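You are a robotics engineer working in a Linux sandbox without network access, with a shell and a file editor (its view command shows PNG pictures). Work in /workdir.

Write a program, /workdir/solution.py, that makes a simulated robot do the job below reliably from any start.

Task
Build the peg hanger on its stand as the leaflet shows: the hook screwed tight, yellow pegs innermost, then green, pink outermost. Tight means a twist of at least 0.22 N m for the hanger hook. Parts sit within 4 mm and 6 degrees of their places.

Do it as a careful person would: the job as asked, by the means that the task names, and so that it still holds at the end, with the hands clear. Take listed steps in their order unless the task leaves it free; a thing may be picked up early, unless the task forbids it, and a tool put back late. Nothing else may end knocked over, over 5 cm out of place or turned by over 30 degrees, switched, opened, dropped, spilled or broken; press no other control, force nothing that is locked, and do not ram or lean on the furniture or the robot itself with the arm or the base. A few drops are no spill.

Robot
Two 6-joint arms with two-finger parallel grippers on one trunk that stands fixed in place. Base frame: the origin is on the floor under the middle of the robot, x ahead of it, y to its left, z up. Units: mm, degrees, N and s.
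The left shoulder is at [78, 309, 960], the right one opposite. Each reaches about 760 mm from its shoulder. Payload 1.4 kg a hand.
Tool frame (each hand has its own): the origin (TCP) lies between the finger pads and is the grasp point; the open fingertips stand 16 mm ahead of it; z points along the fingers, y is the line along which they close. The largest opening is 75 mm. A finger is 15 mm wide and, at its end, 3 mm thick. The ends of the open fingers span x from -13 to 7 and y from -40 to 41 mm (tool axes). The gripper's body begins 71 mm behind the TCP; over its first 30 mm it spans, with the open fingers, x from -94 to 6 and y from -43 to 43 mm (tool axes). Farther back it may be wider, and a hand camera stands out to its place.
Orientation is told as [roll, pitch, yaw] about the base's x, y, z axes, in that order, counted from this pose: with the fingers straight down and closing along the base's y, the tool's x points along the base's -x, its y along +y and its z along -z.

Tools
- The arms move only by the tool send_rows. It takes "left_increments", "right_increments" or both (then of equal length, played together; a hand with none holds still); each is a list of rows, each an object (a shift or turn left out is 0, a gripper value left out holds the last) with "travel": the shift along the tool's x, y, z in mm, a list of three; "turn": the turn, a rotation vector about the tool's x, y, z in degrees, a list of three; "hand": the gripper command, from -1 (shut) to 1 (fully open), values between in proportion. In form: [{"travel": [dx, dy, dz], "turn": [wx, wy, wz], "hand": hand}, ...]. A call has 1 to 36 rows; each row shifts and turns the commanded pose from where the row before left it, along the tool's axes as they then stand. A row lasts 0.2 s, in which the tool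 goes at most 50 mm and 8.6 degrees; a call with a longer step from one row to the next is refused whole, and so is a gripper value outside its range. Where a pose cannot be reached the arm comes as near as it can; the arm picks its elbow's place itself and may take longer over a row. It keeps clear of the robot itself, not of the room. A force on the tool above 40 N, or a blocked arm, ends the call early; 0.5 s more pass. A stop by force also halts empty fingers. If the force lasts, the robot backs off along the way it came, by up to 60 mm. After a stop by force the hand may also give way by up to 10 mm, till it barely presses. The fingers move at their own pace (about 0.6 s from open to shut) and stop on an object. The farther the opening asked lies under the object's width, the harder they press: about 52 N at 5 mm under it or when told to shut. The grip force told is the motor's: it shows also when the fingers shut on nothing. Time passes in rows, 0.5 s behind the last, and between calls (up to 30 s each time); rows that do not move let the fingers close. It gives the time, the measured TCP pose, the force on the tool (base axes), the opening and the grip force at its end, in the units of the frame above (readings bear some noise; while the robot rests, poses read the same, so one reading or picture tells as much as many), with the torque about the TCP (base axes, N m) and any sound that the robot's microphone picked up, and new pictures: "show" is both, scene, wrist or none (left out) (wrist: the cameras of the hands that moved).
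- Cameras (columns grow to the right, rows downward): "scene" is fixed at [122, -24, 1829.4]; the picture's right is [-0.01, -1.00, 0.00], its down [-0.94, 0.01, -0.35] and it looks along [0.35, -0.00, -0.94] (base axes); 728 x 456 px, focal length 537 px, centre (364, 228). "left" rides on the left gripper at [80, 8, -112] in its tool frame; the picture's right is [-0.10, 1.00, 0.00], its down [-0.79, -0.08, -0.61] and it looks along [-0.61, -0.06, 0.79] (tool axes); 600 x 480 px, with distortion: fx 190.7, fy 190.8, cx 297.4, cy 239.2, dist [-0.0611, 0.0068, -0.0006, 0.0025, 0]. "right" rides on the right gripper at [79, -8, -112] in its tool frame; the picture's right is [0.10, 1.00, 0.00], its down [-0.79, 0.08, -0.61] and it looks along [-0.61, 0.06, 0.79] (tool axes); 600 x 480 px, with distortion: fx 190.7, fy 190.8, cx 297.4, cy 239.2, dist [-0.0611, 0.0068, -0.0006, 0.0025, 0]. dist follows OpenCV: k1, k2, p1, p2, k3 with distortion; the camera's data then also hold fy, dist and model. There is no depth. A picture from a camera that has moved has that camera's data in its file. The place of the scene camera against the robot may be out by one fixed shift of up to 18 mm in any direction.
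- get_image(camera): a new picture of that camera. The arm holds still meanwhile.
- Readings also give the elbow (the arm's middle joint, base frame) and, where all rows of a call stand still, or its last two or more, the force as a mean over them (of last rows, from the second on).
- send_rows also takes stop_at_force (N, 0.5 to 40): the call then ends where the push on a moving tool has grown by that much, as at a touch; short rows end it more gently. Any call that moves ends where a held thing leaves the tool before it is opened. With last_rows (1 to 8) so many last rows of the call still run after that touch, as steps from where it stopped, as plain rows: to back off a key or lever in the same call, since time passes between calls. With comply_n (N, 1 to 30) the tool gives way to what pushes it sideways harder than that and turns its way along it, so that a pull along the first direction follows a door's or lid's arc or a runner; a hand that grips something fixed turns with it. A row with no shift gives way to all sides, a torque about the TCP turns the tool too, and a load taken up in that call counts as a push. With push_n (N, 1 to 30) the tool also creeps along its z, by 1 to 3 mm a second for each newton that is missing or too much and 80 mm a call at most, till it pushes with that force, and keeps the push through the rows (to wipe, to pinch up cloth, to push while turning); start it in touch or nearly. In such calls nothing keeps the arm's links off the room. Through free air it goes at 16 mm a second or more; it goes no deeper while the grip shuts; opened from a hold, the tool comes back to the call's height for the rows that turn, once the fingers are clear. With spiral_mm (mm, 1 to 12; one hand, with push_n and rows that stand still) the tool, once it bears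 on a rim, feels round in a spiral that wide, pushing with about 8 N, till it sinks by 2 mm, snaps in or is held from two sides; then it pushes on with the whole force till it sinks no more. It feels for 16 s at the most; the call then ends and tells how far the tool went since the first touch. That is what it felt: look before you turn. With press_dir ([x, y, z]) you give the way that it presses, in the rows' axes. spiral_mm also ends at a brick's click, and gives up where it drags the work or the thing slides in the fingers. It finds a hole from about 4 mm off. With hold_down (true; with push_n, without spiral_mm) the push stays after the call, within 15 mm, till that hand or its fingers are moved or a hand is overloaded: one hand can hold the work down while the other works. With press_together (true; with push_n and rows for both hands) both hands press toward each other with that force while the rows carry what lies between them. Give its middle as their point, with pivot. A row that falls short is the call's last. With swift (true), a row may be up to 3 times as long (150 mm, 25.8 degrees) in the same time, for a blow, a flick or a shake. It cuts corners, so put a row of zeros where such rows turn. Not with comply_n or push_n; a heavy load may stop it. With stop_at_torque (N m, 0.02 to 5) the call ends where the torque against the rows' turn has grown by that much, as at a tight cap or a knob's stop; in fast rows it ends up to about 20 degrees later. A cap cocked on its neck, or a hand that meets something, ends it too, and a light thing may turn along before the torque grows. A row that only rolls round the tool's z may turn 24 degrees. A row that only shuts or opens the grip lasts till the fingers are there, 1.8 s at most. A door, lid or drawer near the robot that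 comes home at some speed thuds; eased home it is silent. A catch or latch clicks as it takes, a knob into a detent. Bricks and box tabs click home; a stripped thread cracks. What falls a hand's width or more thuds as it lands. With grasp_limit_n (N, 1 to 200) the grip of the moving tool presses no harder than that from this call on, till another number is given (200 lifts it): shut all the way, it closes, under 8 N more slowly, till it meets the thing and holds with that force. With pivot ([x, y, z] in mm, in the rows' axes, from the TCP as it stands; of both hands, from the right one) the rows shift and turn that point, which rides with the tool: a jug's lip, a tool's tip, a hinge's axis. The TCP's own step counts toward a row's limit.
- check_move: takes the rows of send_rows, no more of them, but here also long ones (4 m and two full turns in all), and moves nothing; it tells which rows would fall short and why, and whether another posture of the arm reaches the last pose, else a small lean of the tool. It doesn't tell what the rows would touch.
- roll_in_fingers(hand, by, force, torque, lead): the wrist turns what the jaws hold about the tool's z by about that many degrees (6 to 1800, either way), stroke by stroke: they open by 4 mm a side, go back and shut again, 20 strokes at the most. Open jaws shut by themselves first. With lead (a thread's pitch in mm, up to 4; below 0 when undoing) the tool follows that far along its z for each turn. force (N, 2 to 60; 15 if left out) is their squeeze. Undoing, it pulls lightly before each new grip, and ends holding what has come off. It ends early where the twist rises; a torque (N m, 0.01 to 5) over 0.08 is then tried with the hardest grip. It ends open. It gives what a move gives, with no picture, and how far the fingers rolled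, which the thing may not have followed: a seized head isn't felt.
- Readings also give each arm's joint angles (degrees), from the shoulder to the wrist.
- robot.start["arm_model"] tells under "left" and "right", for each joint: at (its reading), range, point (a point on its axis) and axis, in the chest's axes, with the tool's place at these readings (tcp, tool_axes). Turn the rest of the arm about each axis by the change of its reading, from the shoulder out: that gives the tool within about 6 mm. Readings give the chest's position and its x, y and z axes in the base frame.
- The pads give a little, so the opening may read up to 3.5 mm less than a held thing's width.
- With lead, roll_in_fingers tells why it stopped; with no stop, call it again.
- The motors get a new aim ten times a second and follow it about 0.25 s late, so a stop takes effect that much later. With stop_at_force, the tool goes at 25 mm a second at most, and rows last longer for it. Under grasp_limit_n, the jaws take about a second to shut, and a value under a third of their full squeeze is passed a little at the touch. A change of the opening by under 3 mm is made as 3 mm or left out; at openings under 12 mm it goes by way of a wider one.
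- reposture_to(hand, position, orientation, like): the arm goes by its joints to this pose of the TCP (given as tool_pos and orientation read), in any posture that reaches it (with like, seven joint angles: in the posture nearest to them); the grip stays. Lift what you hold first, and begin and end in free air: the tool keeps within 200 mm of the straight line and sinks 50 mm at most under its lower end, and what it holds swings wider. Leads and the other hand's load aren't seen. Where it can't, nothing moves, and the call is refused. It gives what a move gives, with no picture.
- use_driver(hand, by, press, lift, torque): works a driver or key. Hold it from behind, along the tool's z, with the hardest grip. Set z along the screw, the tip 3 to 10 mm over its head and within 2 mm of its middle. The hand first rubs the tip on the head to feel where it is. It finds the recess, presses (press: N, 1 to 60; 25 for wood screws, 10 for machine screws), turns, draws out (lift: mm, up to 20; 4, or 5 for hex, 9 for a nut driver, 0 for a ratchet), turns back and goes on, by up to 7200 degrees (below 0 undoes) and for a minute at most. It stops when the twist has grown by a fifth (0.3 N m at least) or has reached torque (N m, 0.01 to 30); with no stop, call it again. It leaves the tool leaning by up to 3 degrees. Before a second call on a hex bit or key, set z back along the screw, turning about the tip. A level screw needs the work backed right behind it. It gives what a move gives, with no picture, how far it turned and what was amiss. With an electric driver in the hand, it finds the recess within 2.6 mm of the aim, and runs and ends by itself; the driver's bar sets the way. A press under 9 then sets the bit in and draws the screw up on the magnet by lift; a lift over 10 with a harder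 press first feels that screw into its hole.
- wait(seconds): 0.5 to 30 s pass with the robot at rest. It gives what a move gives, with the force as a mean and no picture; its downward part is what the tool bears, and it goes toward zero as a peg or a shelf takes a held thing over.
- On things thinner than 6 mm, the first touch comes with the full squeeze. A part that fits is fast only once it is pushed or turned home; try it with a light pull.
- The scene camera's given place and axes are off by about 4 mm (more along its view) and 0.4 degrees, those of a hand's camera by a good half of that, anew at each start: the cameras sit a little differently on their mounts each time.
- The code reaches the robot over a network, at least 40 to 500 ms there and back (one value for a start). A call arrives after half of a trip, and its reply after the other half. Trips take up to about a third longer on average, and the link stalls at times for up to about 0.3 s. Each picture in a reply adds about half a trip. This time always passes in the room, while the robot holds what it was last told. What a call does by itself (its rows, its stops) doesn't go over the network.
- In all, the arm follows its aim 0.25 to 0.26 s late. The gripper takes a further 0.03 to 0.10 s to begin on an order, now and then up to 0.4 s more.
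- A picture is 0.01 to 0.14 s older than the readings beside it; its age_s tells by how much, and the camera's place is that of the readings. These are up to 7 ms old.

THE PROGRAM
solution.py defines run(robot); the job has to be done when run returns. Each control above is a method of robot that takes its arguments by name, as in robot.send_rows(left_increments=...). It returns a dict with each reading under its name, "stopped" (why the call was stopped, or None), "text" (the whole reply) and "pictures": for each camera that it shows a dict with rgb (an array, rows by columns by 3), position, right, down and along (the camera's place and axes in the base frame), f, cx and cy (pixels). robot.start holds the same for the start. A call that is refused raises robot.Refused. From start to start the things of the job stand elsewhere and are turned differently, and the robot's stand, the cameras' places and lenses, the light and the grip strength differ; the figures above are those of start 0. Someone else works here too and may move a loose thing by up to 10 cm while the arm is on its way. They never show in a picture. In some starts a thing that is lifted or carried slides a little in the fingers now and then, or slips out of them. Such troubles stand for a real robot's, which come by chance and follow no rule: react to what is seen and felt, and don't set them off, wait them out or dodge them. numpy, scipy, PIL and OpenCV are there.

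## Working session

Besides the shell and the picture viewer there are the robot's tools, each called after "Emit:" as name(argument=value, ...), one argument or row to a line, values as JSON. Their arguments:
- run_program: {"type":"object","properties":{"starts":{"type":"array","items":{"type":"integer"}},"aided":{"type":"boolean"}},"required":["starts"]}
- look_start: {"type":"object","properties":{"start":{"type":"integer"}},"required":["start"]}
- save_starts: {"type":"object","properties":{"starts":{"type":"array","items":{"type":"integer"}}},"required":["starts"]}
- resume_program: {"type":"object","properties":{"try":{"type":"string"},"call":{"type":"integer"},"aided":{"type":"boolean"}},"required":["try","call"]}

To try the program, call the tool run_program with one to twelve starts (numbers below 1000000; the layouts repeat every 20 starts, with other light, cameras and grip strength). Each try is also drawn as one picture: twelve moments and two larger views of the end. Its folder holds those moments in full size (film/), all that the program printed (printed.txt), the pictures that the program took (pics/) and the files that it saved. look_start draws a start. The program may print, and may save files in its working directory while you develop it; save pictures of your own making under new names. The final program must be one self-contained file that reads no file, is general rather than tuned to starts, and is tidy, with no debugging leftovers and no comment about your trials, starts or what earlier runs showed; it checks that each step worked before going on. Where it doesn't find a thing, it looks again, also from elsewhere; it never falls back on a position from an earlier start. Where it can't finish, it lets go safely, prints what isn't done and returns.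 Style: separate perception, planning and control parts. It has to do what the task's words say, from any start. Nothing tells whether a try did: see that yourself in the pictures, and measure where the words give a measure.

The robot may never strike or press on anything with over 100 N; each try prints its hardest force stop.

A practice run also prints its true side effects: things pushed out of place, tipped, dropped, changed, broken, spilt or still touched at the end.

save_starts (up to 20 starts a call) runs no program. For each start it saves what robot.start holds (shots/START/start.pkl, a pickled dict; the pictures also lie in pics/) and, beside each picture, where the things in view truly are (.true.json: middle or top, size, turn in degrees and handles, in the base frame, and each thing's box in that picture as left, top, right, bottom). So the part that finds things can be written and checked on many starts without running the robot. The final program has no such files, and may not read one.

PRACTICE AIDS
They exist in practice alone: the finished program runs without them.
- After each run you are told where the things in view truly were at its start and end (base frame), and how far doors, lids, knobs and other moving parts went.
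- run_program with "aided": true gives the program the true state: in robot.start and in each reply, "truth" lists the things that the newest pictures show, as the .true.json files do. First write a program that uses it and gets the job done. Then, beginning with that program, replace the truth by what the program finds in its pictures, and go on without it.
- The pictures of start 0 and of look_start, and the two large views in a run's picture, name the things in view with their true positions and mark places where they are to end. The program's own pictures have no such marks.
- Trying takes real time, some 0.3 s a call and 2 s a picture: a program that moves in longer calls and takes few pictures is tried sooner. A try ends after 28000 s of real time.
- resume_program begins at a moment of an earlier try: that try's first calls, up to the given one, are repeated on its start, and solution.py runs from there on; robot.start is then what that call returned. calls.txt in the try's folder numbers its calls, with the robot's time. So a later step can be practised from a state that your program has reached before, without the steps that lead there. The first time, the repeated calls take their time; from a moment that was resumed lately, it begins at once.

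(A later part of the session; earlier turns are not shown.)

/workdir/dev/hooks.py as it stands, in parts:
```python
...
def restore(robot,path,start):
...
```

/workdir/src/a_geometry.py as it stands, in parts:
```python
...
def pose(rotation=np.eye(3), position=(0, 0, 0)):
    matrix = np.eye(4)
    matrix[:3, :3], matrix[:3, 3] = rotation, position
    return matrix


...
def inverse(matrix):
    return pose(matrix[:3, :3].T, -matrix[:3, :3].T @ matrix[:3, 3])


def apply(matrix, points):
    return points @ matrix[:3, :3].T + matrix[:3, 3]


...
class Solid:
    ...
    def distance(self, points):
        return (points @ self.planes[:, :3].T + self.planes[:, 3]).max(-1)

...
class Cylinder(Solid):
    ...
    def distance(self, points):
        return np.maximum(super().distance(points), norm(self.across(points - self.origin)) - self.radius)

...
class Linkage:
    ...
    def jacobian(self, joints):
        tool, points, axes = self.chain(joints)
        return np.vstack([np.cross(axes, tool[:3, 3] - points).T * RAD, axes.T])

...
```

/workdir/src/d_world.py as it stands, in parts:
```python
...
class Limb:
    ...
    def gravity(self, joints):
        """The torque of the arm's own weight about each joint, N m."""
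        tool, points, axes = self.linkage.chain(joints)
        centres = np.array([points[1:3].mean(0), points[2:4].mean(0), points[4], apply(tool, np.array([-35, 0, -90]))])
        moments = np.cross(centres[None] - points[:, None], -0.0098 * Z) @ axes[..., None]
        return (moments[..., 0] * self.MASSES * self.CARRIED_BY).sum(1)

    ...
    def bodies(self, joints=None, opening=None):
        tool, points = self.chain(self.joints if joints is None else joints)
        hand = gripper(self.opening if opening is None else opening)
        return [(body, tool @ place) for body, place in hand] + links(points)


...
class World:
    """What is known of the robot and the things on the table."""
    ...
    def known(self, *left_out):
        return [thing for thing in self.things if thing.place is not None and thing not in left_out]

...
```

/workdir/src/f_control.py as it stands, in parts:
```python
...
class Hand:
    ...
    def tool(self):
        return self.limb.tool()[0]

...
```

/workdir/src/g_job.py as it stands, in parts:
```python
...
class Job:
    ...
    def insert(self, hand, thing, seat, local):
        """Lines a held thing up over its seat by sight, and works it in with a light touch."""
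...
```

```bash
cd /workdir; grep -v -e '  miss' runs/023_start20/log.txt | cut -c1-200
```

```text
[0] DUMP d0000_hang_the_yellow_pegs_1 call 0 real 2 cpu 1
[0] PLAN yellow peg left -5.09 22.20 [ 456.71 -230.89  843.08] [585.5   46.   874.51] True [ 0.37 -0.79 -0.49]
   see #1 | stand - | rack 0.75/0.8 0.5 X1 | peg 0.69/0.8 0.9 X4 | peg 0.62/0.3 0.6 X3 | peg 0.62/0.9 1.4 X9
[1136] pick [ 19.69 -11.22 -30.31  -0.77  -0.42   0.05] [ 0.06  0.15  0.08 -0.29 -0.01 -0.33]
[1139] TEXT left ['stops so far: 1, the hardest at 40 N', 'stopped in row 7 (left hand): the force on the tool passed its limit at 40 N (the readings are from after the stop); the commanded pose is no
[1139] SETBACK stopped in row 7 (left hand): the force on the tool passed its limit at 40 N (the readings are from after the stop); the commanded pose is now the measured one
[1139] DUMP d0003_hang_the_yellow_pegs_2 call 3 real 11 cpu 5
[1140] TEXT left ['stops so far: 1, the hardest at 40 N']
[1143] PLAN yellow peg left -5.06 22.20 [ 456.73 -230.8   843.19] [585.39  45.99 874.47] True [ 0.37 -0.79 -0.49]
   see #2 | rack 0.74/0.8 1.0 X0 | peg 0.69/0.8 0.8 X3 | peg 0.62/0.3 2.7 X14 | peg 0.65/0.8 0.9 X8
[1149] pick [ 16.32 -11.47 -28.91  -0.63  -0.59  -0.3 ] [-0.04 -0.05  0.05  0.05 -0.1  -0.54]
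   see #3 | rack 0.79/0.9 1.6 X2 | peg 0.79/0.8 0.7 X2 | peg 0.61/0.2 0.7 X3 | peg 0.64/0.9 0.3 X3
[1157] pick [-1.54 -0.58  0.58  0.06 -0.02 -0.52] [ 0.04 -0.08  0.11  0.09 -0.07 -0.87]
[1159] shut 22.50 22.20
[1162] draw 0 [ 0.67 -1.03  6.2 ]
[1168] draw 0 [ 0.67 -1.39  1.9 ] [0.4, 1.0, -1.2]
   see #4 | peg 0.61/0.9 1.0 X0
[1172] grip [ 0.66 -0.65 -0.41 -0.41  0.41  0.22]
   see #5 | stand - | arm 0.78/0.6 3.8 X12 | arm 0.90/0.9 4.2 X35 | arm 0.89/0.4 5.0 X17 | arm 0.79/0.8 1.5 X5 | hub 0.77/0.4 0.6 X7 | peg 0.59/0.9 0.6 X2
   see #6 | stand 0.82/0.2 1.1 X1 | arm 0.82/0.7 2.4 X5 | arm 0.90/0.9 1.4 X7 | arm 0.86/0.4 1.6 X7 | arm 0.80/0.8 0.5 X1 | hub 0.82/0.4 1.3 X6 | peg 0.54/0.9 0.5 X1
[1187] SETBACK the yellow peg is not in the fingers as it should be
[1187] DUMP d0020_hang_the_yellow_pegs_3 call 20 real 42 cpu 11
[1189] PLAN yellow peg left -4.16 23.50 [589.88  50.01 969.83] [578.7   50.66 875.93] True [ 0.48 -0.72 -0.5 ]
   see #7 | stand - | arm 0.82/0.7 2.0 X3 | arm 0.90/0.9 0.6 X2 | arm 0.94/0.3 1.1 X4 | arm 0.82/0.8 0.3 X1 | hub 0.88/0.4 0.6 X3 | peg 0.59/0.9 0.5 X1
   see #8 | stand 0.85/0.2 1.3 X3 | arm 0.80/0.7 1.2 X3 | arm 0.89/0.8 0.5 X3 | arm 0.94/0.4 1.1 X4 | arm 0.82/0.8 0.1 X0 | hub 0.88/0.4 1.0 X3 | peg 0.59/0.9 0.6 X1
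[1196] hover [-2.44  1.34 84.01] [ 0.37  0.79 -0.05]
   see #9 | stand - | arm 0.84/0.7 0.4 X3 | arm 0.91/0.9 0.3 X2 | arm 0.93/0.4 0.9 X2 | arm 0.80/0.8 0.2 X1 | hub 0.88/0.4 0.8 X3 | peg 0.55/0.9 1.2 X4
[1200] SETBACK the yellow peg is not in the fingers as it should be
[1200] DUMP d0027_hang_the_yellow_pegs_4 call 27 real 52 cpu 12
[1202] PLAN yellow peg left -4.15 23.50 [579.48  50.56 971.57] [578.56  50.02 875.96] True [ 0.48 -0.73 -0.5 ]
   see #10 | stand - | arm 0.80/0.7 1.0 X2 | arm 0.91/0.9 0.4 X1 | arm 0.94/0.3 0.8 X2 | arm 0.83/0.8 0.3 X1 | hub 0.79/0.4 0.7 X3 | peg 0.63/0.9 0.7 X2
   see #11 | stand 0.86/0.2 1.5 X4 | arm 0.78/0.7 0.9 X2 | arm 0.88/0.9 0.6 X2 | arm 0.92/0.4 0.9 X3 | arm 0.78/0.8 0.0 X0 | hub 0.87/0.4 0.8 X3 | peg 0.58/0.9 0.3 X1
[1208] hover [-2.05  0.55 85.85] [ 0.45  0.67 -0.12]
   see #12 | stand 0.88/0.3 1.9 X5 | arm 0.78/0.6 0.6 X3 | arm 0.85/0.8 0.5 X2 | arm 0.94/0.5 1.2 X7 | arm 0.77/0.8 0.5 X1 | hub 0.86/0.4 0.2 X1 | peg 0.59/0.8 1.2 X111
[1212] sink 0 [ 4.36 -5.44 69.99] [-3.89 -1.63 -2.41]
   see #13 | stand 0.83/0.5 1.7 X2 | arm 0.69/0.7 0.5 X3 | arm 0.73/0.8 5.1 X49 | arm 0.89/0.5 1.4 X5 | arm 0.80/0.8 1.4 X6 | hub 0.79/0.4 0.4 X2 | peg 0.62/0.8 2.0 X64
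[1216] sink 0 [-4.31  1.17 39.12] [ 5.82  3.7  -3.58]
   see #14 | stand 0.84/0.7 1.7 X2 | arm 0.92/0.5 0.4 X4 | arm 0.69/0.8 2.5 X6 | arm 0.78/0.5 5.3 X40 | arm 0.97/0.6 0.9 X49 | hub 0.87/0.5 0.1 X3 | peg 0.66/0.8 0.7 X4
[1220] sink 0 [0.3  0.21 9.6 ] [ 1.16  1.17 -1.88]
   see #15 | stand 0.82/0.7 1.9 X2 | arm - | arm 0.89/0.8 5.7 X26 | arm 0.97/0.6 0.6 X1 | arm - | hub 0.74/0.6 0.3 X2 | peg 0.73/0.7 0.8 X1
[1224] sink 0 [ 3.77 -0.55  0.88] [ 0.82  1.73 -5.02]
   see #16 | stand 0.87/0.5 1.5 X2 | arm 0.59/0.7 1.0 X3 | arm 0.83/0.8 3.2 X30 | arm 0.86/0.6 4.4 X15 | arm 0.77/0.8 1.3 X29 | hub 0.82/0.4 0.6 X3 | peg 0.67/0.9 2.6 X6
[1231] PLACED yellow peg [-2.54  1.16 -0.13  0.19  0.43  6.82] [ 2.32 -1.66 -0.23] 0.20 True
[1231] DUMP d0044_hang_the_yellow_pegs_5 call 44 real 81 cpu 16
[1231] PLAN yellow peg right -2.49 22.20 [ 455.2  -370.11  843.31] [485.4  -51.63 876.77] True [ 0.44 -0.   -0.9 ]
   see #17 | stand 0.93/0.8 0.6 X0 | rack 0.86/0.9 0.4 X3 | peg 0.73/0.6 0.7 X1 | peg 0.81/0.3 0.7 X3 | peg 0.86/0.7 1.1 X2
[1246] pick [  6.86  -1.3  -45.79  -0.31  -0.47   0.07] [-0.37  0.18 -0.02 -0.08 -0.13  0.11]
   see #18 | stand 0.89/0.6 1.2 X1 | rack 0.87/0.8 0.5 X4 | peg 0.69/0.6 1.1 X3 | peg 0.70/0.3 0.5 X1 | peg 0.62/0.7 0.6 X3
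[1256] pick [ 0.5  -1.92 -0.29 -0.29 -0.39  0.75] [-0.58  0.05  0.01 -0.13 -0.03  1.14]
[1258] shut 22.40 22.20
[1261] draw 0 [ 2.84 -1.43  2.22]
[1267] draw 0 [ 9.34 -1.91  9.55] [0.2, -0.5, -4.5]
[1270] draw 1 [ 2.68 -1.56 -1.26]
[1276] draw 1 [ 1.48 -1.37  0.45] [-3.1, 0.9, -1.0]
   see #19 | stand 0.90/0.7 0.7 X0 | peg 0.54/0.8 4.4 X7
[1280] SETBACK the yellow peg is not in the fingers as it should be
[1280] DUMP d0058_hang_the_yellow_pegs_6 call 58 real 105 cpu 18
[1280] PLAN yellow peg right -2.40 23.40 [ 452.26 -368.7   938.22] [485.13 -51.7  876.77] True [ 0.42  0.1  -0.9 ]
   see #20 | stand 0.91/0.4 0.3 X3 | arm 0.76/0.8 1.5 X16 | arm 0.66/0.6 0.7 X2 | arm 0.96/0.9 3.6 X20 | arm 0.84/0.9 2.6 X5 | hub 0.76/0.3 1.1 X5 | peg 0.61/0.8 3.6 X5
   see #21 | stand 0.94/0.4 0.8 X4 | arm 0.76/0.8 1.2 X10 | arm 0.64/0.6 0.7 X3 | arm 0.95/0.9 1.8 X11 | arm 0.81/0.9 2.1 X4 | hub 0.77/0.3 0.8 X3 | peg 0.68/0.8 1.3 X1
[1293] hover [-1.51  1.77 92.7 ] [-0.38  0.53  0.02]
   see #22 | stand 0.95/0.4 0.5 X2 | arm 0.74/0.8 1.1 X6 | arm 0.63/0.6 0.7 X3 | arm 0.95/0.9 0.9 X8 | arm 0.80/0.9 2.0 X3 | hub 0.63/0.3 0.7 X3 | peg 0.72/0.9 1.1 X1
[1297] sink 0 [-5.08 -0.08 79.29] [-0.44  1.1   0.14]
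   see #23 | stand 0.95/0.4 0.6 X3 | arm 0.79/0.7 0.8 X8 | arm 0.60/0.6 0.6 X2 | arm 0.94/0.9 0.5 X8 | arm 0.82/0.9 1.7 X5 | hub 0.90/0.3 3.7 X51 | peg 0.70/0.8 1.1 X2
[1300] sink 0 [-5.67 -0.35 76.09] [-0.58  1.01  0.29]
   see #24 | stand 0.88/0.4 0.8 X3 | arm 0.78/0.8 2.7 X14 | arm 0.60/0.5 0.6 X3 | arm 0.95/0.9 0.9 X7 | arm 0.80/0.9 1.6 X2 | hub 0.83/0.3 1.5 X1 | peg 0.72/0.8 0.3 X0
[1303] sink 0 [-4.52 -0.75 75.32] [-0.57  1.11  1.98]
   see #25 | stand 0.92/0.4 0.9 X3 | arm 0.78/0.7 1.1 X9 | arm 0.65/0.6 1.4 X2 | arm 0.95/0.9 1.2 X8 | arm 0.81/0.9 1.5 X2 | hub 0.80/0.2 0.3 X0 | peg 0.62/0.8 0.6 X3
[1306] sink 1 [-6.26 -1.06 75.11] [-0.57  1.32  0.46]
   see #26 | stand 0.91/0.4 0.6 X3 | arm 0.80/0.6 1.2 X4 | arm 0.69/0.4 0.7 X4 | arm 0.91/0.9 1.1 X4 | arm 0.86/0.9 1.4 X3 | hub 0.86/0.3 4.2 X2 | peg 0.71/0.7 0.4 X7
[1310] sink 0 [-3.84 -0.97 49.63] [-0.36  0.55  1.  ]
   see #27 | stand 0.86/0.5 0.5 X3 | arm 0.76/0.6 1.0 X4 | arm - | arm 0.91/0.9 0.6 X3 | arm 0.85/0.8 1.4 X3 | hub 0.75/0.3 1.3 X2 | peg 0.63/0.6 0.4 X1
[1314] sink 0 [-2.55 -0.02 24.21] [-0.1   0.47  1.  ]
   see #28 | stand 0.93/0.5 1.0 X2 | arm 0.83/0.6 1.6 X5 | arm - | arm 0.82/0.9 0.3 X5 | arm 0.84/0.7 1.5 X3 | hub 0.85/0.2 1.0 X4 | peg 0.71/0.4 3.4 X45
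[1317] sink 0 [ 4.21 -0.07  7.58] [ 0.82 -4.26  1.98]
   see #29 | stand 0.87/0.5 0.8 X3 | arm 0.75/0.5 1.5 X7 | arm - | arm 0.90/0.9 1.8 X6 | arm 0.86/0.7 1.2 X2 | hub 0.76/0.3 2.9 X4 | peg 0.62/0.5 0.9 X3
[1320] sink 0 [-1.31  0.4   4.4 ] [ 0.29  0.39 -1.09]
   see #30 | stand 0.89/0.5 1.3 X2 | arm 0.70/0.5 0.8 X2 | arm - | arm 0.88/0.9 0.6 X2 | arm 0.84/0.7 1.5 X3 | hub 0.82/0.3 1.2 X3 | peg 0.74/0.5 1.5 X4
[1323] sink 0 [-1.06 -0.4   4.32] [ 0.15 -0.19  0.51]
   see #31 | stand 0.86/0.5 1.2 X3 | arm 0.72/0.5 1.4 X5 | arm - | arm 0.88/0.9 0.4 X2 | arm 0.87/0.7 1.1 X3 | hub 0.83/0.3 0.8 X4 | peg 0.69/0.4 0.4 X1
[1326] sink 1 [-1.54 -0.03  1.93] [0.2  0.22 0.95]
   see #32 | stand 0.92/0.4 0.4 X1 | arm 0.80/0.6 0.3 X3 | arm - | arm 0.94/0.9 0.8 X2 | arm 0.82/0.8 1.1 X2 | hub 0.80/0.3 1.5 X4 | peg 0.76/0.6 1.4 X1
[1333] PLACED yellow peg [-6.66  4.98  0.78  0.71  0.78 -4.4 ] [-1.47 -0.38  1.3 ] 0.74 True
[1333] DUMP d0087_hang_the_yellow_pegs_7 call 87 real 152 cpu 23
[1333] PLAN yellow peg right -2.91 22.20 [ 504.44 -370.54  843.12] [577.33 -53.26 876.02] True [ 0.57  0.3  -0.77]
   see #33 | stand 0.82/0.2 1.1 X2 | rack 0.85/0.9 0.8 X2 | peg 0.71/0.3 0.7 X3 | peg 0.72/0.3 0.6 X2 | peg 0.74/0.4 1.2 X3
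[1339] pick [ 12.19  -1.77 -36.49  -0.41  -0.49  -0.09] [-0.3   0.13  0.05 -0.14 -0.03  0.24]
   see #34 | stand - | rack 0.84/0.7 0.5 X1 | peg 0.72/0.3 0.7 X5 | peg 0.74/0.3 0.9 X4 | peg 0.47/0.3 0.9 X3
[1344] pick [-1.86 -0.28 -0.89 -0.27 -0.03 -0.2 ] [-0.36  0.2   0.04 -0.13 -0.02  0.26]
[1346] shut 22.50 22.20
[1349] draw 0 [ 1.83 -0.98  3.9 ]
[1355] draw 0 [ 2.06 -0.95  2.1 ] [-0.8, -0.6, -1.3]
   see #35 | stand 0.93/0.4 0.5 X2 | peg 0.71/0.9 2.5 X5
[1358] grip [ 0.19  0.07  1.24 -0.29  1.01  4.63]
   see #36 | stand - | arm 0.96/0.9 1.7 X7 | arm 0.64/0.6 2.0 X7 | arm 0.93/0.8 2.8 X16 | arm - | hub 0.86/0.4 4.9 X126 | peg 0.67/0.9 1.4 X4
   see #37 | stand - | arm 0.94/0.9 1.8 X5 | arm 0.66/0.6 1.5 X8 | arm 0.89/0.7 2.6 X11 | arm - | hub 0.84/0.4 0.6 X1 | peg 0.73/0.9 0.4 X6
[1371] hover [ 1.73  0.39 92.55] [-0.04  0.42  0.65]
   see #38 | stand 0.81/0.2 1.6 X9 | arm 0.94/0.8 1.9 X7 | arm 0.66/0.5 0.7 X5 | arm 0.88/0.8 2.5 X10 | arm - | hub 0.77/0.4 0.4 X0 | peg 0.59/0.8 1.5 X7
[1375] sink 0 [-6.69  1.36 76.83] [-0.63  1.47 -0.04]
   see #39 | stand 0.83/0.2 1.2 X5 | arm 0.92/0.8 1.5 X6 | arm 0.66/0.5 0.8 X5 | arm 0.88/0.7 2.3 X8 | arm 0.71/0.2 1.9 X8 | hub 0.74/0.4 0.5 X1 | peg 0.57/0.9 0.4 X1
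[1378] sink 0 [-6.63  1.   73.06] [-0.72  1.25 -0.04]
   see #40 | stand 0.83/0.3 0.3 X3 | arm 0.87/0.8 0.7 X8 | arm 0.63/0.5 0.5 X2 | arm 0.89/0.7 2.3 X9 | arm 0.75/0.3 1.7 X22 | hub 0.80/0.4 0.4 X1 | peg 0.55/0.8 0.4 X5
[1382] sink 0 [-5.06  0.51 45.08] [-0.35  1.3   0.36]
   see #41 | stand 0.79/0.5 2.3 X3 | arm 0.86/0.8 2.3 X7 | arm 0.72/0.4 1.8 X10 | arm 0.87/0.6 2.5 X14 | arm 0.77/0.3 2.5 X31 | hub 0.79/0.3 1.0 X6 | peg 0.66/0.7 1.0 X8
[1386] sink 0 [-3.21 -0.05 17.69] [-0.35  0.53  1.09]
   see #42 | stand 0.82/0.5 0.6 X1 | arm 0.86/0.8 2.1 X7 | arm 0.62/0.4 2.9 X18 | arm 0.74/0.6 2.1 X15 | arm 0.79/0.4 1.0 X3 | hub 0.62/0.3 1.0 X6 | peg 0.79/0.8 0.4 X6
[1390] sink 0 [-0.27  0.79  5.35] [0.2  0.05 0.53]
   see #43 | stand 0.82/0.5 1.0 X1 | arm 0.85/0.8 2.0 X5 | arm 0.63/0.4 2.6 X17 | arm 0.66/0.6 1.7 X14 | arm 0.82/0.4 1.1 X5 | hub 0.54/0.3 0.9 X3 | peg 0.80/0.8 0.3 X6
[1392] sink 0 [-0.11  1.11  3.8 ] [0.24 0.19 0.56]
   see #44 | stand 0.81/0.5 0.9 X1 | arm 0.87/0.8 2.0 X7 | arm 0.58/0.4 2.4 X21 | arm 0.70/0.6 2.5 X19 | arm 0.77/0.4 1.1 X4 | hub 0.75/0.3 4.3 X65 | peg 0.82/0.8 0.4 X4
[1396] sink 1 [-0.55  1.11  0.88] [0.09 0.53 0.51]
   see #45 | stand 0.87/0.4 0.7 X2 | arm 0.86/0.7 0.7 X15 | arm 0.57/0.5 2.6 X16 | arm 0.91/0.8 2.5 X15 | arm 0.74/0.3 0.9 X8 | hub 0.85/0.4 5.5 X27 | peg 0.72/0.8 2.4 X2
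[1403] PLACED yellow peg [-2.7  -1.07 -0.29 -1.1  -0.16 -1.63] [ 0.21  0.8  -0.16] 0.62 True
```

```bash
cd /workdir; python dev/fq.py 6 260,230,350,400 023_start20:4 023_start20:6 023_start20:19 023_start20:21 023_start20:35 023_start20:37 023_start20:14 023_start20:42; python - <<'EOF'
import sys;sys.path.insert(0,'/workdir/dev')
import os;os.chdir('/tmp')
from hooks import *
import glob
class R:Refused=Exception;start=None
J=restore(R,glob.glob('/workdir/runs/023_start20/d0003*')[0],'/workdir/dev/s20_start.pkl');W=J.world;L=W.limbs['left']
print(L.joints,L.tool()[0])
for i,(b,m) in enumerate(L.bodies()):
    for t in W.known():
        dd=min(b.distance(apply(inverse(m)@W.pose(t),t.part.body.cloud)).min(),t.part.body.distance(apply(inverse(W.pose(t))@m,b.corners)).min())
        if dd<20:print(i,t,W.pose(t)[:3,3],round(dd,1))
EOF
grep -e '  miss' runs/023_start20/log.txt | cut -c1-150 | head -20
```

```text
023_start20:4 0.64 mask 1.0 [ 0.77 -0.5  -0.1   0.23  0.36  0.06]
023_start20:6 0.57 mask 0.93 [ 1.05 -0.4   0.87 -5.04 -0.96 16.01]
023_start20:19 0.6 mask 0.95 [ 5.   -0.27 -2.34 -0.3  -0.45 -1.67]
023_start20:21 0.7 mask 0.9 [ 1.23  0.34 -0.96  0.09  0.06 -0.58]
023_start20:35 0.72 mask 0.9 [ 0.98 -0.08 -0.54  0.5  -0.17  4.8 ]
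023_start20:37 0.72 mask 0.87 [-0.09 -0.09 -0.23 -0.33  0.55  0.16]
023_start20:14 0.67 mask 0.93 [ -2.08   3.44  -0.91   1.7    2.4  -24.04]
023_start20:42 0.85 mask 0.78 [ 0.34 -0.01 -0.23  0.42 -0.7  -0.15]
[ 58.06  58.29  66.16  -1.61 112.02  18.23] [[  -0.44    0.51    0.74  443.59]
 [   0.25    0.86   -0.44 -227.42]
 [  -0.86   -0.01   -0.51  845.07]
 [   0.      0.      0.      1.  ]]
0 wood rack [ 505.89 -300.24  739.82] 2.1
0 yellow peg [ 456.73 -230.8   843.19] 10.1
0 pink peg [ 456.27 -276.9   843.22] 12.9
1 wood rack [ 505.89 -300.24  739.82] 1.8
1 yellow peg [ 456.73 -230.8   843.19] 2.6
[1136]   miss sweep left [ 2.21 -0.86  4.05 -0.38 -0.3   0.49] [1.89 0.25 0.16] [ 58.92  51.29  71.12   1.06 113.76  19.11]
[1149]   miss sweep left [-1.23 -1.28  5.22 -0.56 -0.38  0.21] [ 2.55 -0.    1.38] [ 58.79  51.03  71.73   0.38 113.29  18.87]
[1154]   miss settle left [-0.76 -0.25 -1.59 -0.08  0.02  0.02] [ 2.14 -0.36  2.75] [ 57.73  58.39  66.14  -1.87 112.05  17.76]
[1157]   miss settle left [-1.56  0.05  0.11  0.1  -0.06 -0.04] [ 1.91 -0.43  2.25] [ 57.73  58.39  66.14  -1.87 112.05  17.76]
[1180]   miss sweep left [-1.48 -1.96  4.67 -0.2  -0.68  0.12] [3.25 0.82 0.26] [ 14.29  38.89  70.95  20.64  46.02 -24.69]
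[1184]   miss settle left [-2.55 -0.48  4.05 -0.36 -0.74  0.  ] [3.03 0.28 1.69] [ 15.94  34.06  81.12  12.03  52.33 -21.58]
[1187]   miss settle left [-1.25 -0.18  2.85 -0.2  -0.62  0.2 ] [2.27 0.15 2.89] [ 15.94  34.06  81.12  12.03  52.33 -21.58]
[1192]   miss sweep left [-0.61 -0.5   0.94 -0.23 -0.69  0.16] [1.72 0.08 3.65] [ 16.28  32.02  82.36  11.6   54.53 -19.33]
[1196]   miss settle left [-0.23 -0.15  2.51 -0.3  -0.89  0.07] [ 1.73 -0.05  4.02] [ 16.27  32.41  84.1    9.44  54.39 -19.46]
[1200]   miss settle left [-1.74 -0.19 -1.56 -0.11 -0.24 -0.04] [ 1.58 -0.1   4.75] [ 16.34  32.41  84.06   9.49  54.55 -19.45]
[1205]   miss sweep left [-0.54 -0.43  1.71 -0.2  -0.66 -0.02] [ 0.97 -0.17  4.22] [ 16.3   31.92  82.55  11.47  54.5  -19.43]
[1208]   miss settle left [ 0.29  0.56  0.69 -0.23 -0.66  0.1 ] [ 0.96 -0.27  4.8 ] [ 16.28  32.33  84.29   9.22  54.38 -19.48]
[1240]   miss sweep left [-0.81 -1.15  1.3   0.25 -0.17 -0.  ] [0.23 0.57 1.29] [-55.   5.  95.  80.  90.   0.]
[1246]   miss sweep right [-1.16 -1.05 -7.29 -0.24 -0.28 -0.08] [-0.69  0.21  7.71] [-10.6   15.42 108.38  30.15  87.07  -6.49]
[1250]   miss settle right [-0.79 -0.52 -5.4  -0.19 -0.25 -0.13] [-1.16 -0.13  6.23] [-10.4   20.4  111.39  22.01  87.12  -6.42]
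[1253]   miss settle right [-0.39  0.18 -4.   -0.19 -0.15 -0.03] [-1.4  -0.28  4.73] [-10.4   20.4  111.39  22.01  87.12  -6.42]
[1256]   miss settle right [ 0.51 -0.52 -1.   -0.11 -0.45 -0.19] [-1.53 -0.23  3.54] [-10.4   20.4  111.39  22.01  87.12  -6.42]
[1286]   miss sweep right [ 2.05 -0.38 -4.55  0.35 -0.64 -0.24] [-2.01  0.33  9.  ] [32.85 35.94 56.99 61.01 98.84 16.28]
[1290]   miss settle right [ 0.92 -0.26 -6.88  0.07 -0.39 -0.03] [-1.53  0.2   9.  ] [32.34 34.31 62.16 57.1  97.12 14.69]
[1293]   miss settle right [ 0.22  0.04 -6.38  0.04 -0.61 -0.08] [-1.26  0.12  9.  ] [32.34 34.31 62.16 57.1  97.12 14.69]
```

View /workdir/v/a.png

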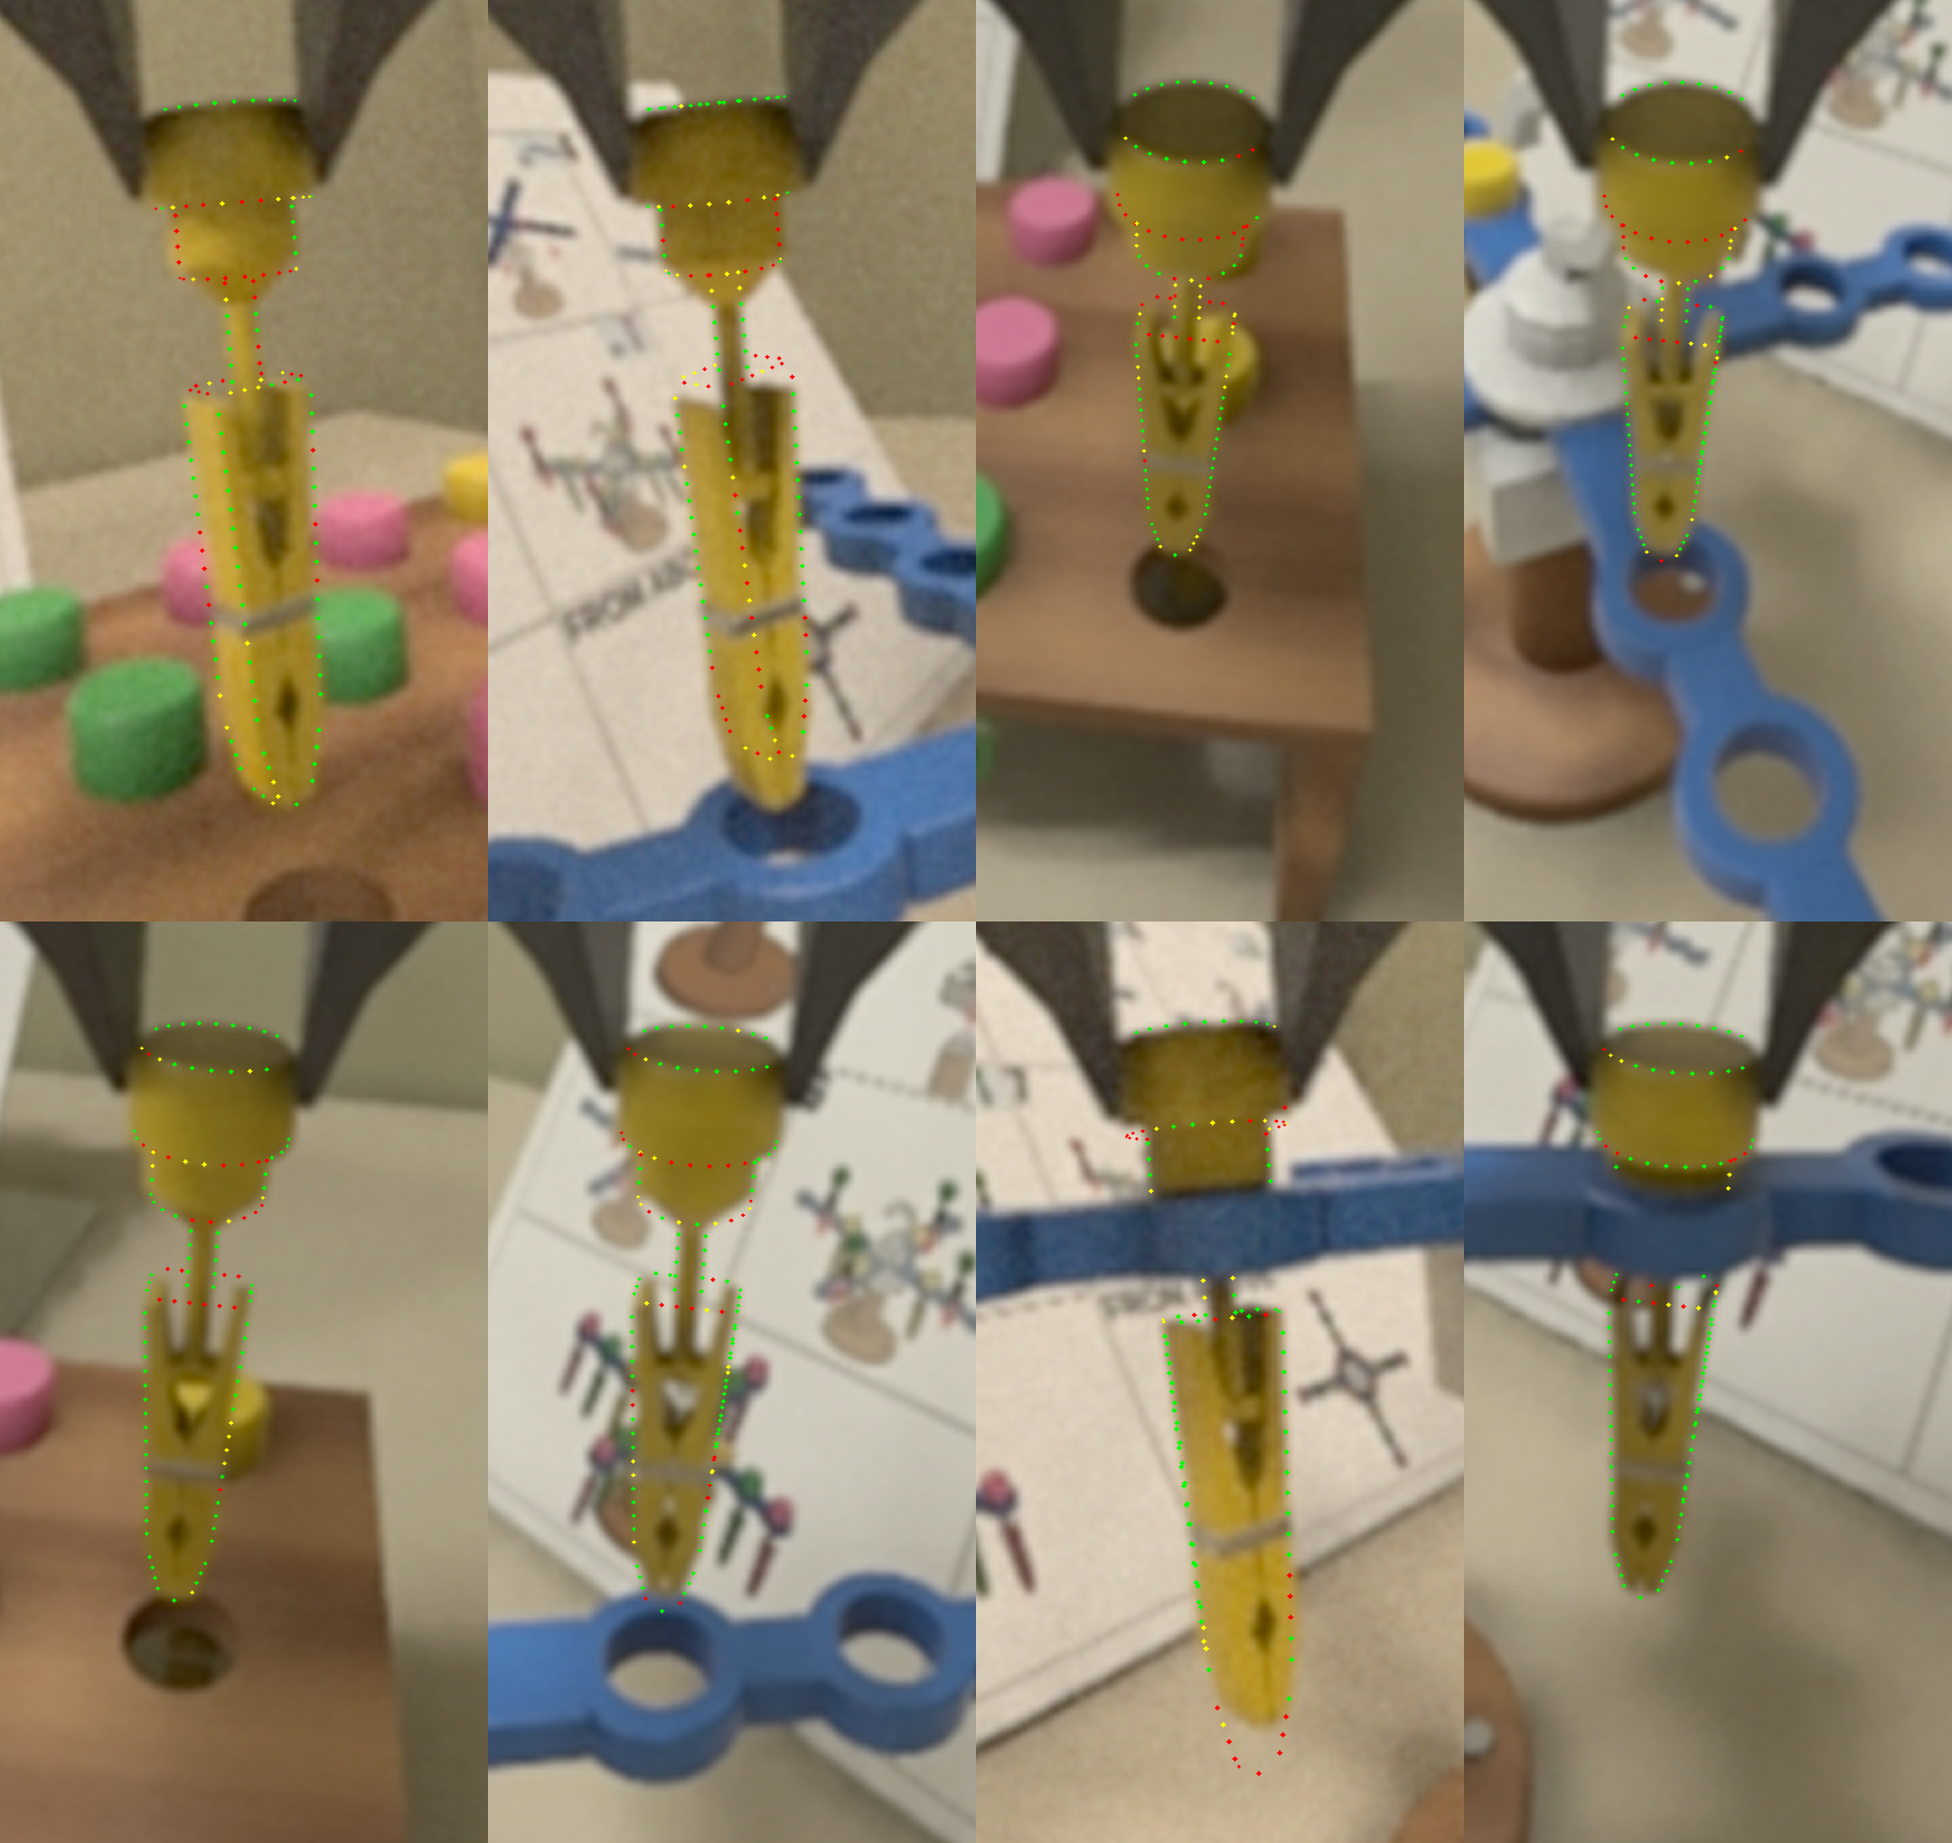

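```bash
cd /workdir; cat > dev/t9.py <<'EOF'
import sys;sys.path.insert(0,'/workdir/dev')
from lib import *
import re
def load(runs,start):
    W=World(pickle.load(open(start,'rb')));out={'left':[],'right':[]}
    for r in runs:
        for l in open(f'runs/{r}/log.txt'):
            m=re.match(r'\[\d+\]   miss (\w*) (\w+) \[(.*?)\] \[(.*?)\] \[(.*?)\]',l)
            if m:
                miss,trim,q=(np.array(m[i].split(),float) for i in(3,4,5));miss[:3]+=trim;out[m[2]].append((m[1],miss,q))
    return W,out
if __name__=='__main__':
  for runs,st in((['017_start20','019_start20','020_start20','021_start20','023_start20'],'dev/s20_start.pkl'),(['017_start25'],'runs/017_start25/start.pkl'),(['017_start26'],'runs/017_start26/start.pkl')):
    W,out=load(runs,st)
    for side,D in out.items():
        L=W.limbs[side]
        if len(D)<4:continue
        dq=np.array([np.linalg.solve(L.linkage.jacobian(q),m) for _,m,q in D]);g=np.array([L.gravity(q) for _,m,q in D]);Q=np.array([q for _,m,q in D])
        print(runs[0],side,len(D),'mean',dq.mean(0),'sd',dq.std(0))
        if side=='right' or runs[0]=='017_start25':
            for (t,m,q),d in list(zip(D,dq))[:28]:print('   ',t[:2],q.round(),m[:3],d)
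EOF
python dev/t9.py
```

```text
017_start20 left 93 mean [-0.1   0.04 -0.23 -0.24  0.15 -0.11] sd [0.14 0.29 0.34 0.31 0.13 0.17]
017_start20 right 38 mean [ 0.01 -0.92  0.57 -0.12  0.07  0.01] sd [0.16 1.37 0.76 1.02 0.13 0.13]
    sw [-55.   5.  95.  80.  90.   0.] [-0.42 -0.33  1.32] [-0.14 -0.16 -0.17  0.12 -0.01  0.06]
    sw [ 11. -12. 124.  33.  96.   9.] [ 0.3  -0.08  0.05] [-0.04 -0.2   0.28 -0.4  -0.04 -0.  ]
    sw [-11.  17.  96.  49.  64. -55.] [1.63 0.19 1.  ] [ 0.    0.05 -0.21 -0.14 -0.17 -0.07]
    sw [ 32.   5. 122.  13. 102.  16.] [0.22 0.26 1.3 ] [ 0.05 -0.28  0.21 -0.34  0.07 -0.02]
    sw [-55.   5.  95.  80.  90.   0.] [-0.09  0.37  1.42] [-0.04 -0.24 -0.09  0.13 -0.1   0.06]
    sw [ 42.  31. 110.  12.  83. -15.] [-0.28  1.31  0.07] [ 0.14  0.1  -0.17  0.05 -0.1  -0.19]
    se [ 42.  36. 110.   7.  82. -14.] [ 0.05  0.06 -0.06] [-0.06 -0.06  0.2  -0.32 -0.13  0.05]
    sw [31. 59. 38. 48. 80. -8.] [2.33 0.84 7.  ] [-0.04 -0.46 -0.33 -0.24  0.04  0.1 ]
    se [31. 58. 42. 45. 80. -8.] [0.57 1.54 1.15] [ 0.11 -0.19  0.28 -0.55  0.03  0.01]
    se [31. 57. 44. 44. 80. -8.] [-0.18  0.87  6.36] [ 0.06 -1.06  0.87 -0.6  -0.06  0.06]
    se [31. 57. 44. 44. 80. -8.] [ 1.25  0.94 10.36] [-0.   -1.08  0.15 -0.23 -0.12 -0.2 ]
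    sw [-55.   5.  95.  80.  90.   0.] [-2.31  0.95  0.36] [-0.24 -0.46  0.42  0.04  0.1  -0.04]
    sw [ 22.  25. 119.  38. 124. 100.] [-0.29  0.85  0.19] [ 0.17 -0.24  0.33 -0.37  0.03  0.01]
    se [ 21.  30. 121.  31. 123.  98.] [-1.18 -0.66  0.34] [ 0.01 -0.22  0.31 -0.01  0.09  0.17]
    se [ 21.  30. 121.  31. 124.  98.] [-0.58 -0.71  0.77] [-0.09 -0.34  0.34 -0.1  -0.02  0.29]
    sw [ 29.  51.  47.  61.  82. -11.] [-1.51  0.03 -1.43] [ 0.1  -0.45  1.13 -0.61  0.02 -0.14]
    se [ 30.  55.  43.  65.  82. -11.] [0.2  1.23 6.14] [ 0.14 -1.1   0.76 -0.59  0.11 -0.  ]
    se [ 30.  55.  43.  65.  82. -11.] [-2.24 -0.3   0.52] [ 0.15 -1.16  2.05 -1.03  0.19  0.05]
    se [ 30.  70.   2.  97.  84. -10.] [-15.21  -7.36  50.45] [ 0.2  -7.08  1.84  3.78  0.14  0.11]
    se [ 30.  70.   2.  97.  84. -10.] [-10.19  -4.39  57.19] [ 0.15 -5.94 -2.38  4.26 -0.03 -0.06]
    se [30. 55. 41. 66. 84. -9.] [-1.26 -0.69  3.94] [-0.02 -0.96  0.93 -0.23 -0.09 -0.06]
    se [30. 55. 41. 66. 84. -9.] [-1.9   0.38  0.14] [ 0.16 -0.86  1.59 -0.83  0.1   0.11]
    se [ 30.  55.  43.  64.  84. -10.] [-1.76  0.89  2.69] [ 0.23 -1.24  1.74 -0.98  0.15  0.02]
    se [ 30.  55.  43.  64.  84. -10.] [-2.81  0.81 -0.11] [ 0.27 -1.03  1.95 -0.99  0.13  0.03]
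    sw [-55.   5.  95.  80.  90.   0.] [-3.38  1.28  0.59] [-0.45 -0.83  0.74 -0.11 -0.1  -0.45]
    sw [-11.  15. 108.  30.  87.  -6.] [-1.85 -0.84  0.42] [-0.09 -0.61  0.78 -0.48  0.16 -0.09]
    se [-10.  20. 111.  22.  87.  -6.] [-1.95 -0.65  0.83] [-0.08 -0.62  0.75 -0.41  0.15 -0.02]
    se [-10.  20. 111.  22.  87.  -6.] [-1.79 -0.1   0.73] [ 0.01 -0.54  0.62 -0.27  0.16 -0.03]
017_start25 left 48 mean [ 0.03  0.05  0.08 -0.34  0.04  0.1 ] sd [0.15 0.62 0.46 0.54 0.13 0.14]
    sw [-55.   5.  95.  80.  90.   0.] [-0.57 -1.3   0.91] [ 0.04 -0.38  0.19  0.09 -0.    0.14]
    sw [ 11. -12. 124.  33.  96.   9.] [-0.41 -0.01  0.  ] [ 0.15  0.02 -0.06  0.18  0.3   0.2 ]
    sw [-10.  13.  99.  47.  64. -57.] [ 1.08  1.02 -0.31] [-0.18  0.06  0.07 -0.36 -0.14 -0.06]
    sw [ 33.   2. 124.  10. 102.  13.] [ 0.79 -1.47  0.42] [ 0.28  0.11 -0.   -0.42  0.46  0.27]
    sw [35. 42. 73. 25. 99. 12.] [0.13 0.38 0.32] [-0.03 -0.15  0.25 -0.23 -0.   -0.08]
    sw [ 31.  44.  71.  28.  76. -21.] [ 1.61 -0.39  0.74] [ 0.01  0.12 -0.28 -0.11  0.23  0.07]
    sw [  5.  62.  49.  41.  81. -20.] [-0.83 -0.51 -1.63] [ 0.04  0.13  0.06  0.05 -0.04  0.1 ]
    se [  5.  70.  45.  37.  82. -19.] [-1.96 -1.06 -2.31] [ 0.14 -0.13  0.7  -0.29  0.1   0.12]
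    se [  5.  70.  45.  37.  82. -19.] [ 0.63 -0.5  -0.4 ] [ 0.08  0.05  0.04 -0.27  0.17  0.23]
    se [  5.  70.  44.  37.  82. -19.] [1.31 0.39 0.31] [-0.07  0.13 -0.25 -0.11 -0.09 -0.07]
    se [  5.  70.  44.  37.  82. -19.] [0.81 1.11 0.15] [-0.13  0.22 -0.46  0.2  -0.06  0.02]
    se [  5.  70.  44.  37.  81. -19.] [-0.04  0.99 -2.02] [-0.09  0.29 -0.15 -0.01  0.   -0.08]
    se [  5.  70.  44.  37.  81. -19.] [ 0.36 -0.36 -4.27] [ 0.02  0.9  -0.9   0.25 -0.05 -0.09]
    se [  5.  70.  44.  37.  81. -19.] [ 1.6   0.38 -0.12] [-0.04  0.16 -0.2  -0.27  0.03 -0.04]
    sw [ 32.  51.  54.  45.  84. -13.] [-0.47  0.43 -2.67] [-0.06  0.15  0.26 -0.15 -0.13  0.1 ]
    se [ 32.  51.  55.  43.  84. -12.] [ 0.85 -0.75  4.81] [ 0.02 -0.69  0.42 -0.49  0.02  0.07]
    se [ 32.  51.  55.  43.  84. -12.] [ 2.8  -1.17  7.01] [-0.05 -0.53 -0.28 -0.27  0.02  0.05]
    se [ 32.  52.  55.  43.  84. -12.] [ 3.86 -1.17  3.58] [-0.19 -0.18 -0.12 -0.78 -0.24  0.07]
    se [ 32.  52.  55.  43.  84. -12.] [ 2.69 -2.1   3.21] [ 0.06 -0.03 -0.4  -0.42  0.1  -0.01]
    se [ 32.  51.  55.  43.  84. -12.] [ 2.32 -0.52  4.05] [-0.06 -0.29 -0.15 -0.3   0.09  0.11]
    sw [ -9.  32. 109.  13.  55. -58.] [-0.87  0.61 -0.3 ] [-0.12 -0.07  0.21 -0.09 -0.05  0.08]
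    se [ -8.  37. 110.   8.  56. -56.] [-0.25  0.09 -3.46] [ 0.03  0.55 -0.08 -0.23  0.13  0.01]
    se [ -8.  37. 110.   8.  56. -56.] [ 0.47 -0.44 -2.05] [ 0.12  0.34 -0.02 -0.41  0.19  0.27]
    sw [33. 55. 48. 32. 82. -9.] [ 2.3  -0.62  0.24] [-0.08  0.68 -1.23  0.41 -0.06 -0.04]
    se [33. 55. 49. 31. 82. -9.] [ 1.19 -0.57  1.77] [-0.05 -0.31  0.51 -0.82 -0.1   0.09]
    se [33. 56. 48. 31. 82. -9.] [ 1.06  0.9  -6.39] [-0.13  0.66  0.03 -0.31  0.    0.1 ]
    se [33. 56. 48. 31. 82. -9.] [ 1.47 -0.64 -0.17] [-0.04  0.16 -0.07 -0.43 -0.02  0.2 ]
    se [33. 56. 49. 31. 82. -9.] [ 2.3  -0.58  1.98] [-0.04  0.17 -0.49 -0.18  0.17  0.19]
017_start25 right 19 mean [-0.01 -0.06 -0.15 -0.06 -0.05 -0.03] sd [0.07 0.19 0.33 0.28 0.11 0.08]
    sw [-55.   5.  95.  80.  90.   0.] [ 0.44 -0.6   0.8 ] [-0.04 -0.1  -0.13 -0.07 -0.1  -0.14]
    sw [ 11. -12. 124.  33.  96.   9.] [1.3  0.29 0.39] [-0.09  0.09 -0.07 -0.27 -0.18 -0.03]
    sw [ -9.  17.  97.  49.  66. -53.] [1.3  0.15 0.99] [ 0.02  0.13 -0.37  0.13 -0.09 -0.11]
    sw [ 34.   5. 123.  13. 104.  17.] [0.67 0.35 1.68] [ 0.03 -0.23  0.05 -0.23  0.08 -0.02]
    sw [-55.   5.  95.  80.  90.   0.] [ 0.22 -0.68  0.95] [-0.11 -0.2  -0.07 -0.13 -0.1  -0.01]
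    sw [ 38.  28. 116.  13. 109.  38.] [ 0.48  1.54 -0.4 ] [ 0.06  0.17 -0.12 -0.22 -0.17 -0.  ]
    se [ 37.  33. 115.   8. 108.  37.] [1.29 0.29 0.06] [-0.03  0.16 -0.27  0.03  0.1  -0.09]
    sw [31. 57. 42. 45. 80. -7.] [0.22 0.74 0.86] [ 0.08  0.26 -0.69  0.41  0.12  0.09]
    se [31. 58. 43. 44. 80. -7.] [-0.18  1.54 -0.14] [ 0.08 -0.05  0.22 -0.38 -0.2  -0.04]
    se [31. 58. 43. 44. 80. -7.] [1.04 0.91 6.06] [-0.   -0.46 -0.22 -0.01 -0.08  0.04]
    se [31. 58. 43. 44. 80. -7.] [ 0.65 -0.99  0.97] [-0.11 -0.29  0.39 -0.28 -0.05 -0.18]
    sw [ 51.  63.  51.  37.  62. -41.] [0.96 1.09 1.51] [-0.01  0.1  -0.46  0.12 -0.03 -0.04]
    se [ 52.  67.  50.  34.  62. -40.] [ 0.29  0.32 -0.53] [ 0.04 -0.08  0.33 -0.45  0.15  0.  ]
    se [ 52.  67.  50.  34.  62. -40.] [1.92 1.23 3.94] [-0.1   0.12 -1.05  0.69 -0.12 -0.08]
    se [ 52.  67.  50.  34.  62. -40.] [0.36 0.89 0.56] [ 0.02  0.03 -0.11 -0.14  0.03  0.16]
    sw [31. 30. 86. 29. 94. 11.] [0.47 0.57 1.28] [ 0.03 -0.1  -0.05 -0.09 -0.02 -0.1 ]
    se [31. 30. 88. 27. 94. 11.] [1.54 1.22 2.98] [-0.04 -0.3   0.05 -0.49 -0.21 -0.  ]
    se [31. 30. 88. 27. 94. 11.] [0.65 1.54 3.65] [ 0.09 -0.22 -0.35  0.17 -0.05  0.06]
    sw [-55.   5.  95.  80.  90.   0.] [-0.53 -0.22  0.43] [-0.17 -0.11  0.    0.01 -0.1  -0.17]
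017_start26 left 27 mean [-0.02 -0.   -0.14 -0.1   0.06 -0.05] sd [0.12 0.33 0.51 0.41 0.12 0.14]
017_start26 right 13 mean [ 0.14  0.1   0.06 -0.38  0.06  0.19] sd [0.5  0.31 0.9  0.61 0.16 0.44]
    sw [-55.   5.  95.  80.  90.   0.] [ 0.19 -0.43  0.2 ] [-0.06  0.1  -0.16  0.06  0.    0.24]
    sw [ 11. -12. 124.  33.  96.   9.] [-0.13  0.11  0.32] [ 0.03 -0.21  0.18 -0.17  0.05  0.15]
    sw [-10.  20.  96.  47.  64. -57.] [ 0.67 -0.08  0.03] [ 0.01  0.01  0.01 -0.16 -0.02 -0.13]
    sw [ 32.   6. 123.  12. 100.  12.] [-0.07 -0.07  1.13] [ 0.06 -0.27  0.15 -0.12  0.2   0.16]
    sw [-55.   5.  95.  80.  90.   0.] [ 0.82 -0.42  1.24] [ 0.01 -0.08 -0.25  0.03 -0.1   0.11]
    sw [ 30.  23. 124.   8.  76. -28.] [ 1.37 -0.29 -0.53] [-0.14  0.15  0.   -0.32 -0.04 -0.24]
    se [ 31.  30. 122.   4.  76. -27.] [ 2.01  1.78 -0.08] [ 0.1   0.23 -0.24 -0.42  0.09  0.15]
    se [ 31.  30. 122.   4.  76. -27.] [2.11 1.36 0.29] [ 0.1   0.16 -0.26 -0.28  0.23  0.14]
    sw [ 29.  60.  37.  49.  77. -12.] [-0.06  1.72 -4.46] [ 0.11  0.03  1.01 -1.12 -0.1   0.16]
    se [ 30.  61.  38.  48.  77. -12.] [2.96 0.49 1.64] [-0.11  0.53 -1.2   0.2  -0.03 -0.02]
    se [ 30.  61.  38.  48.  77. -12.] [3.77 1.12 3.92] [-0.08  0.48 -1.52  0.24  0.02  0.03]
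    se [ 30.  61.  38.  48.  77. -12.] [ 1.2  -0.06  1.08] [-0.05 -0.5   0.89 -0.89  0.03  0.02]
    sw [-55.   5.  95.  80.  90.   0.] [  6.76   4.21 -12.11] [ 1.86  0.65  2.19 -2.04  0.5   1.66]
```

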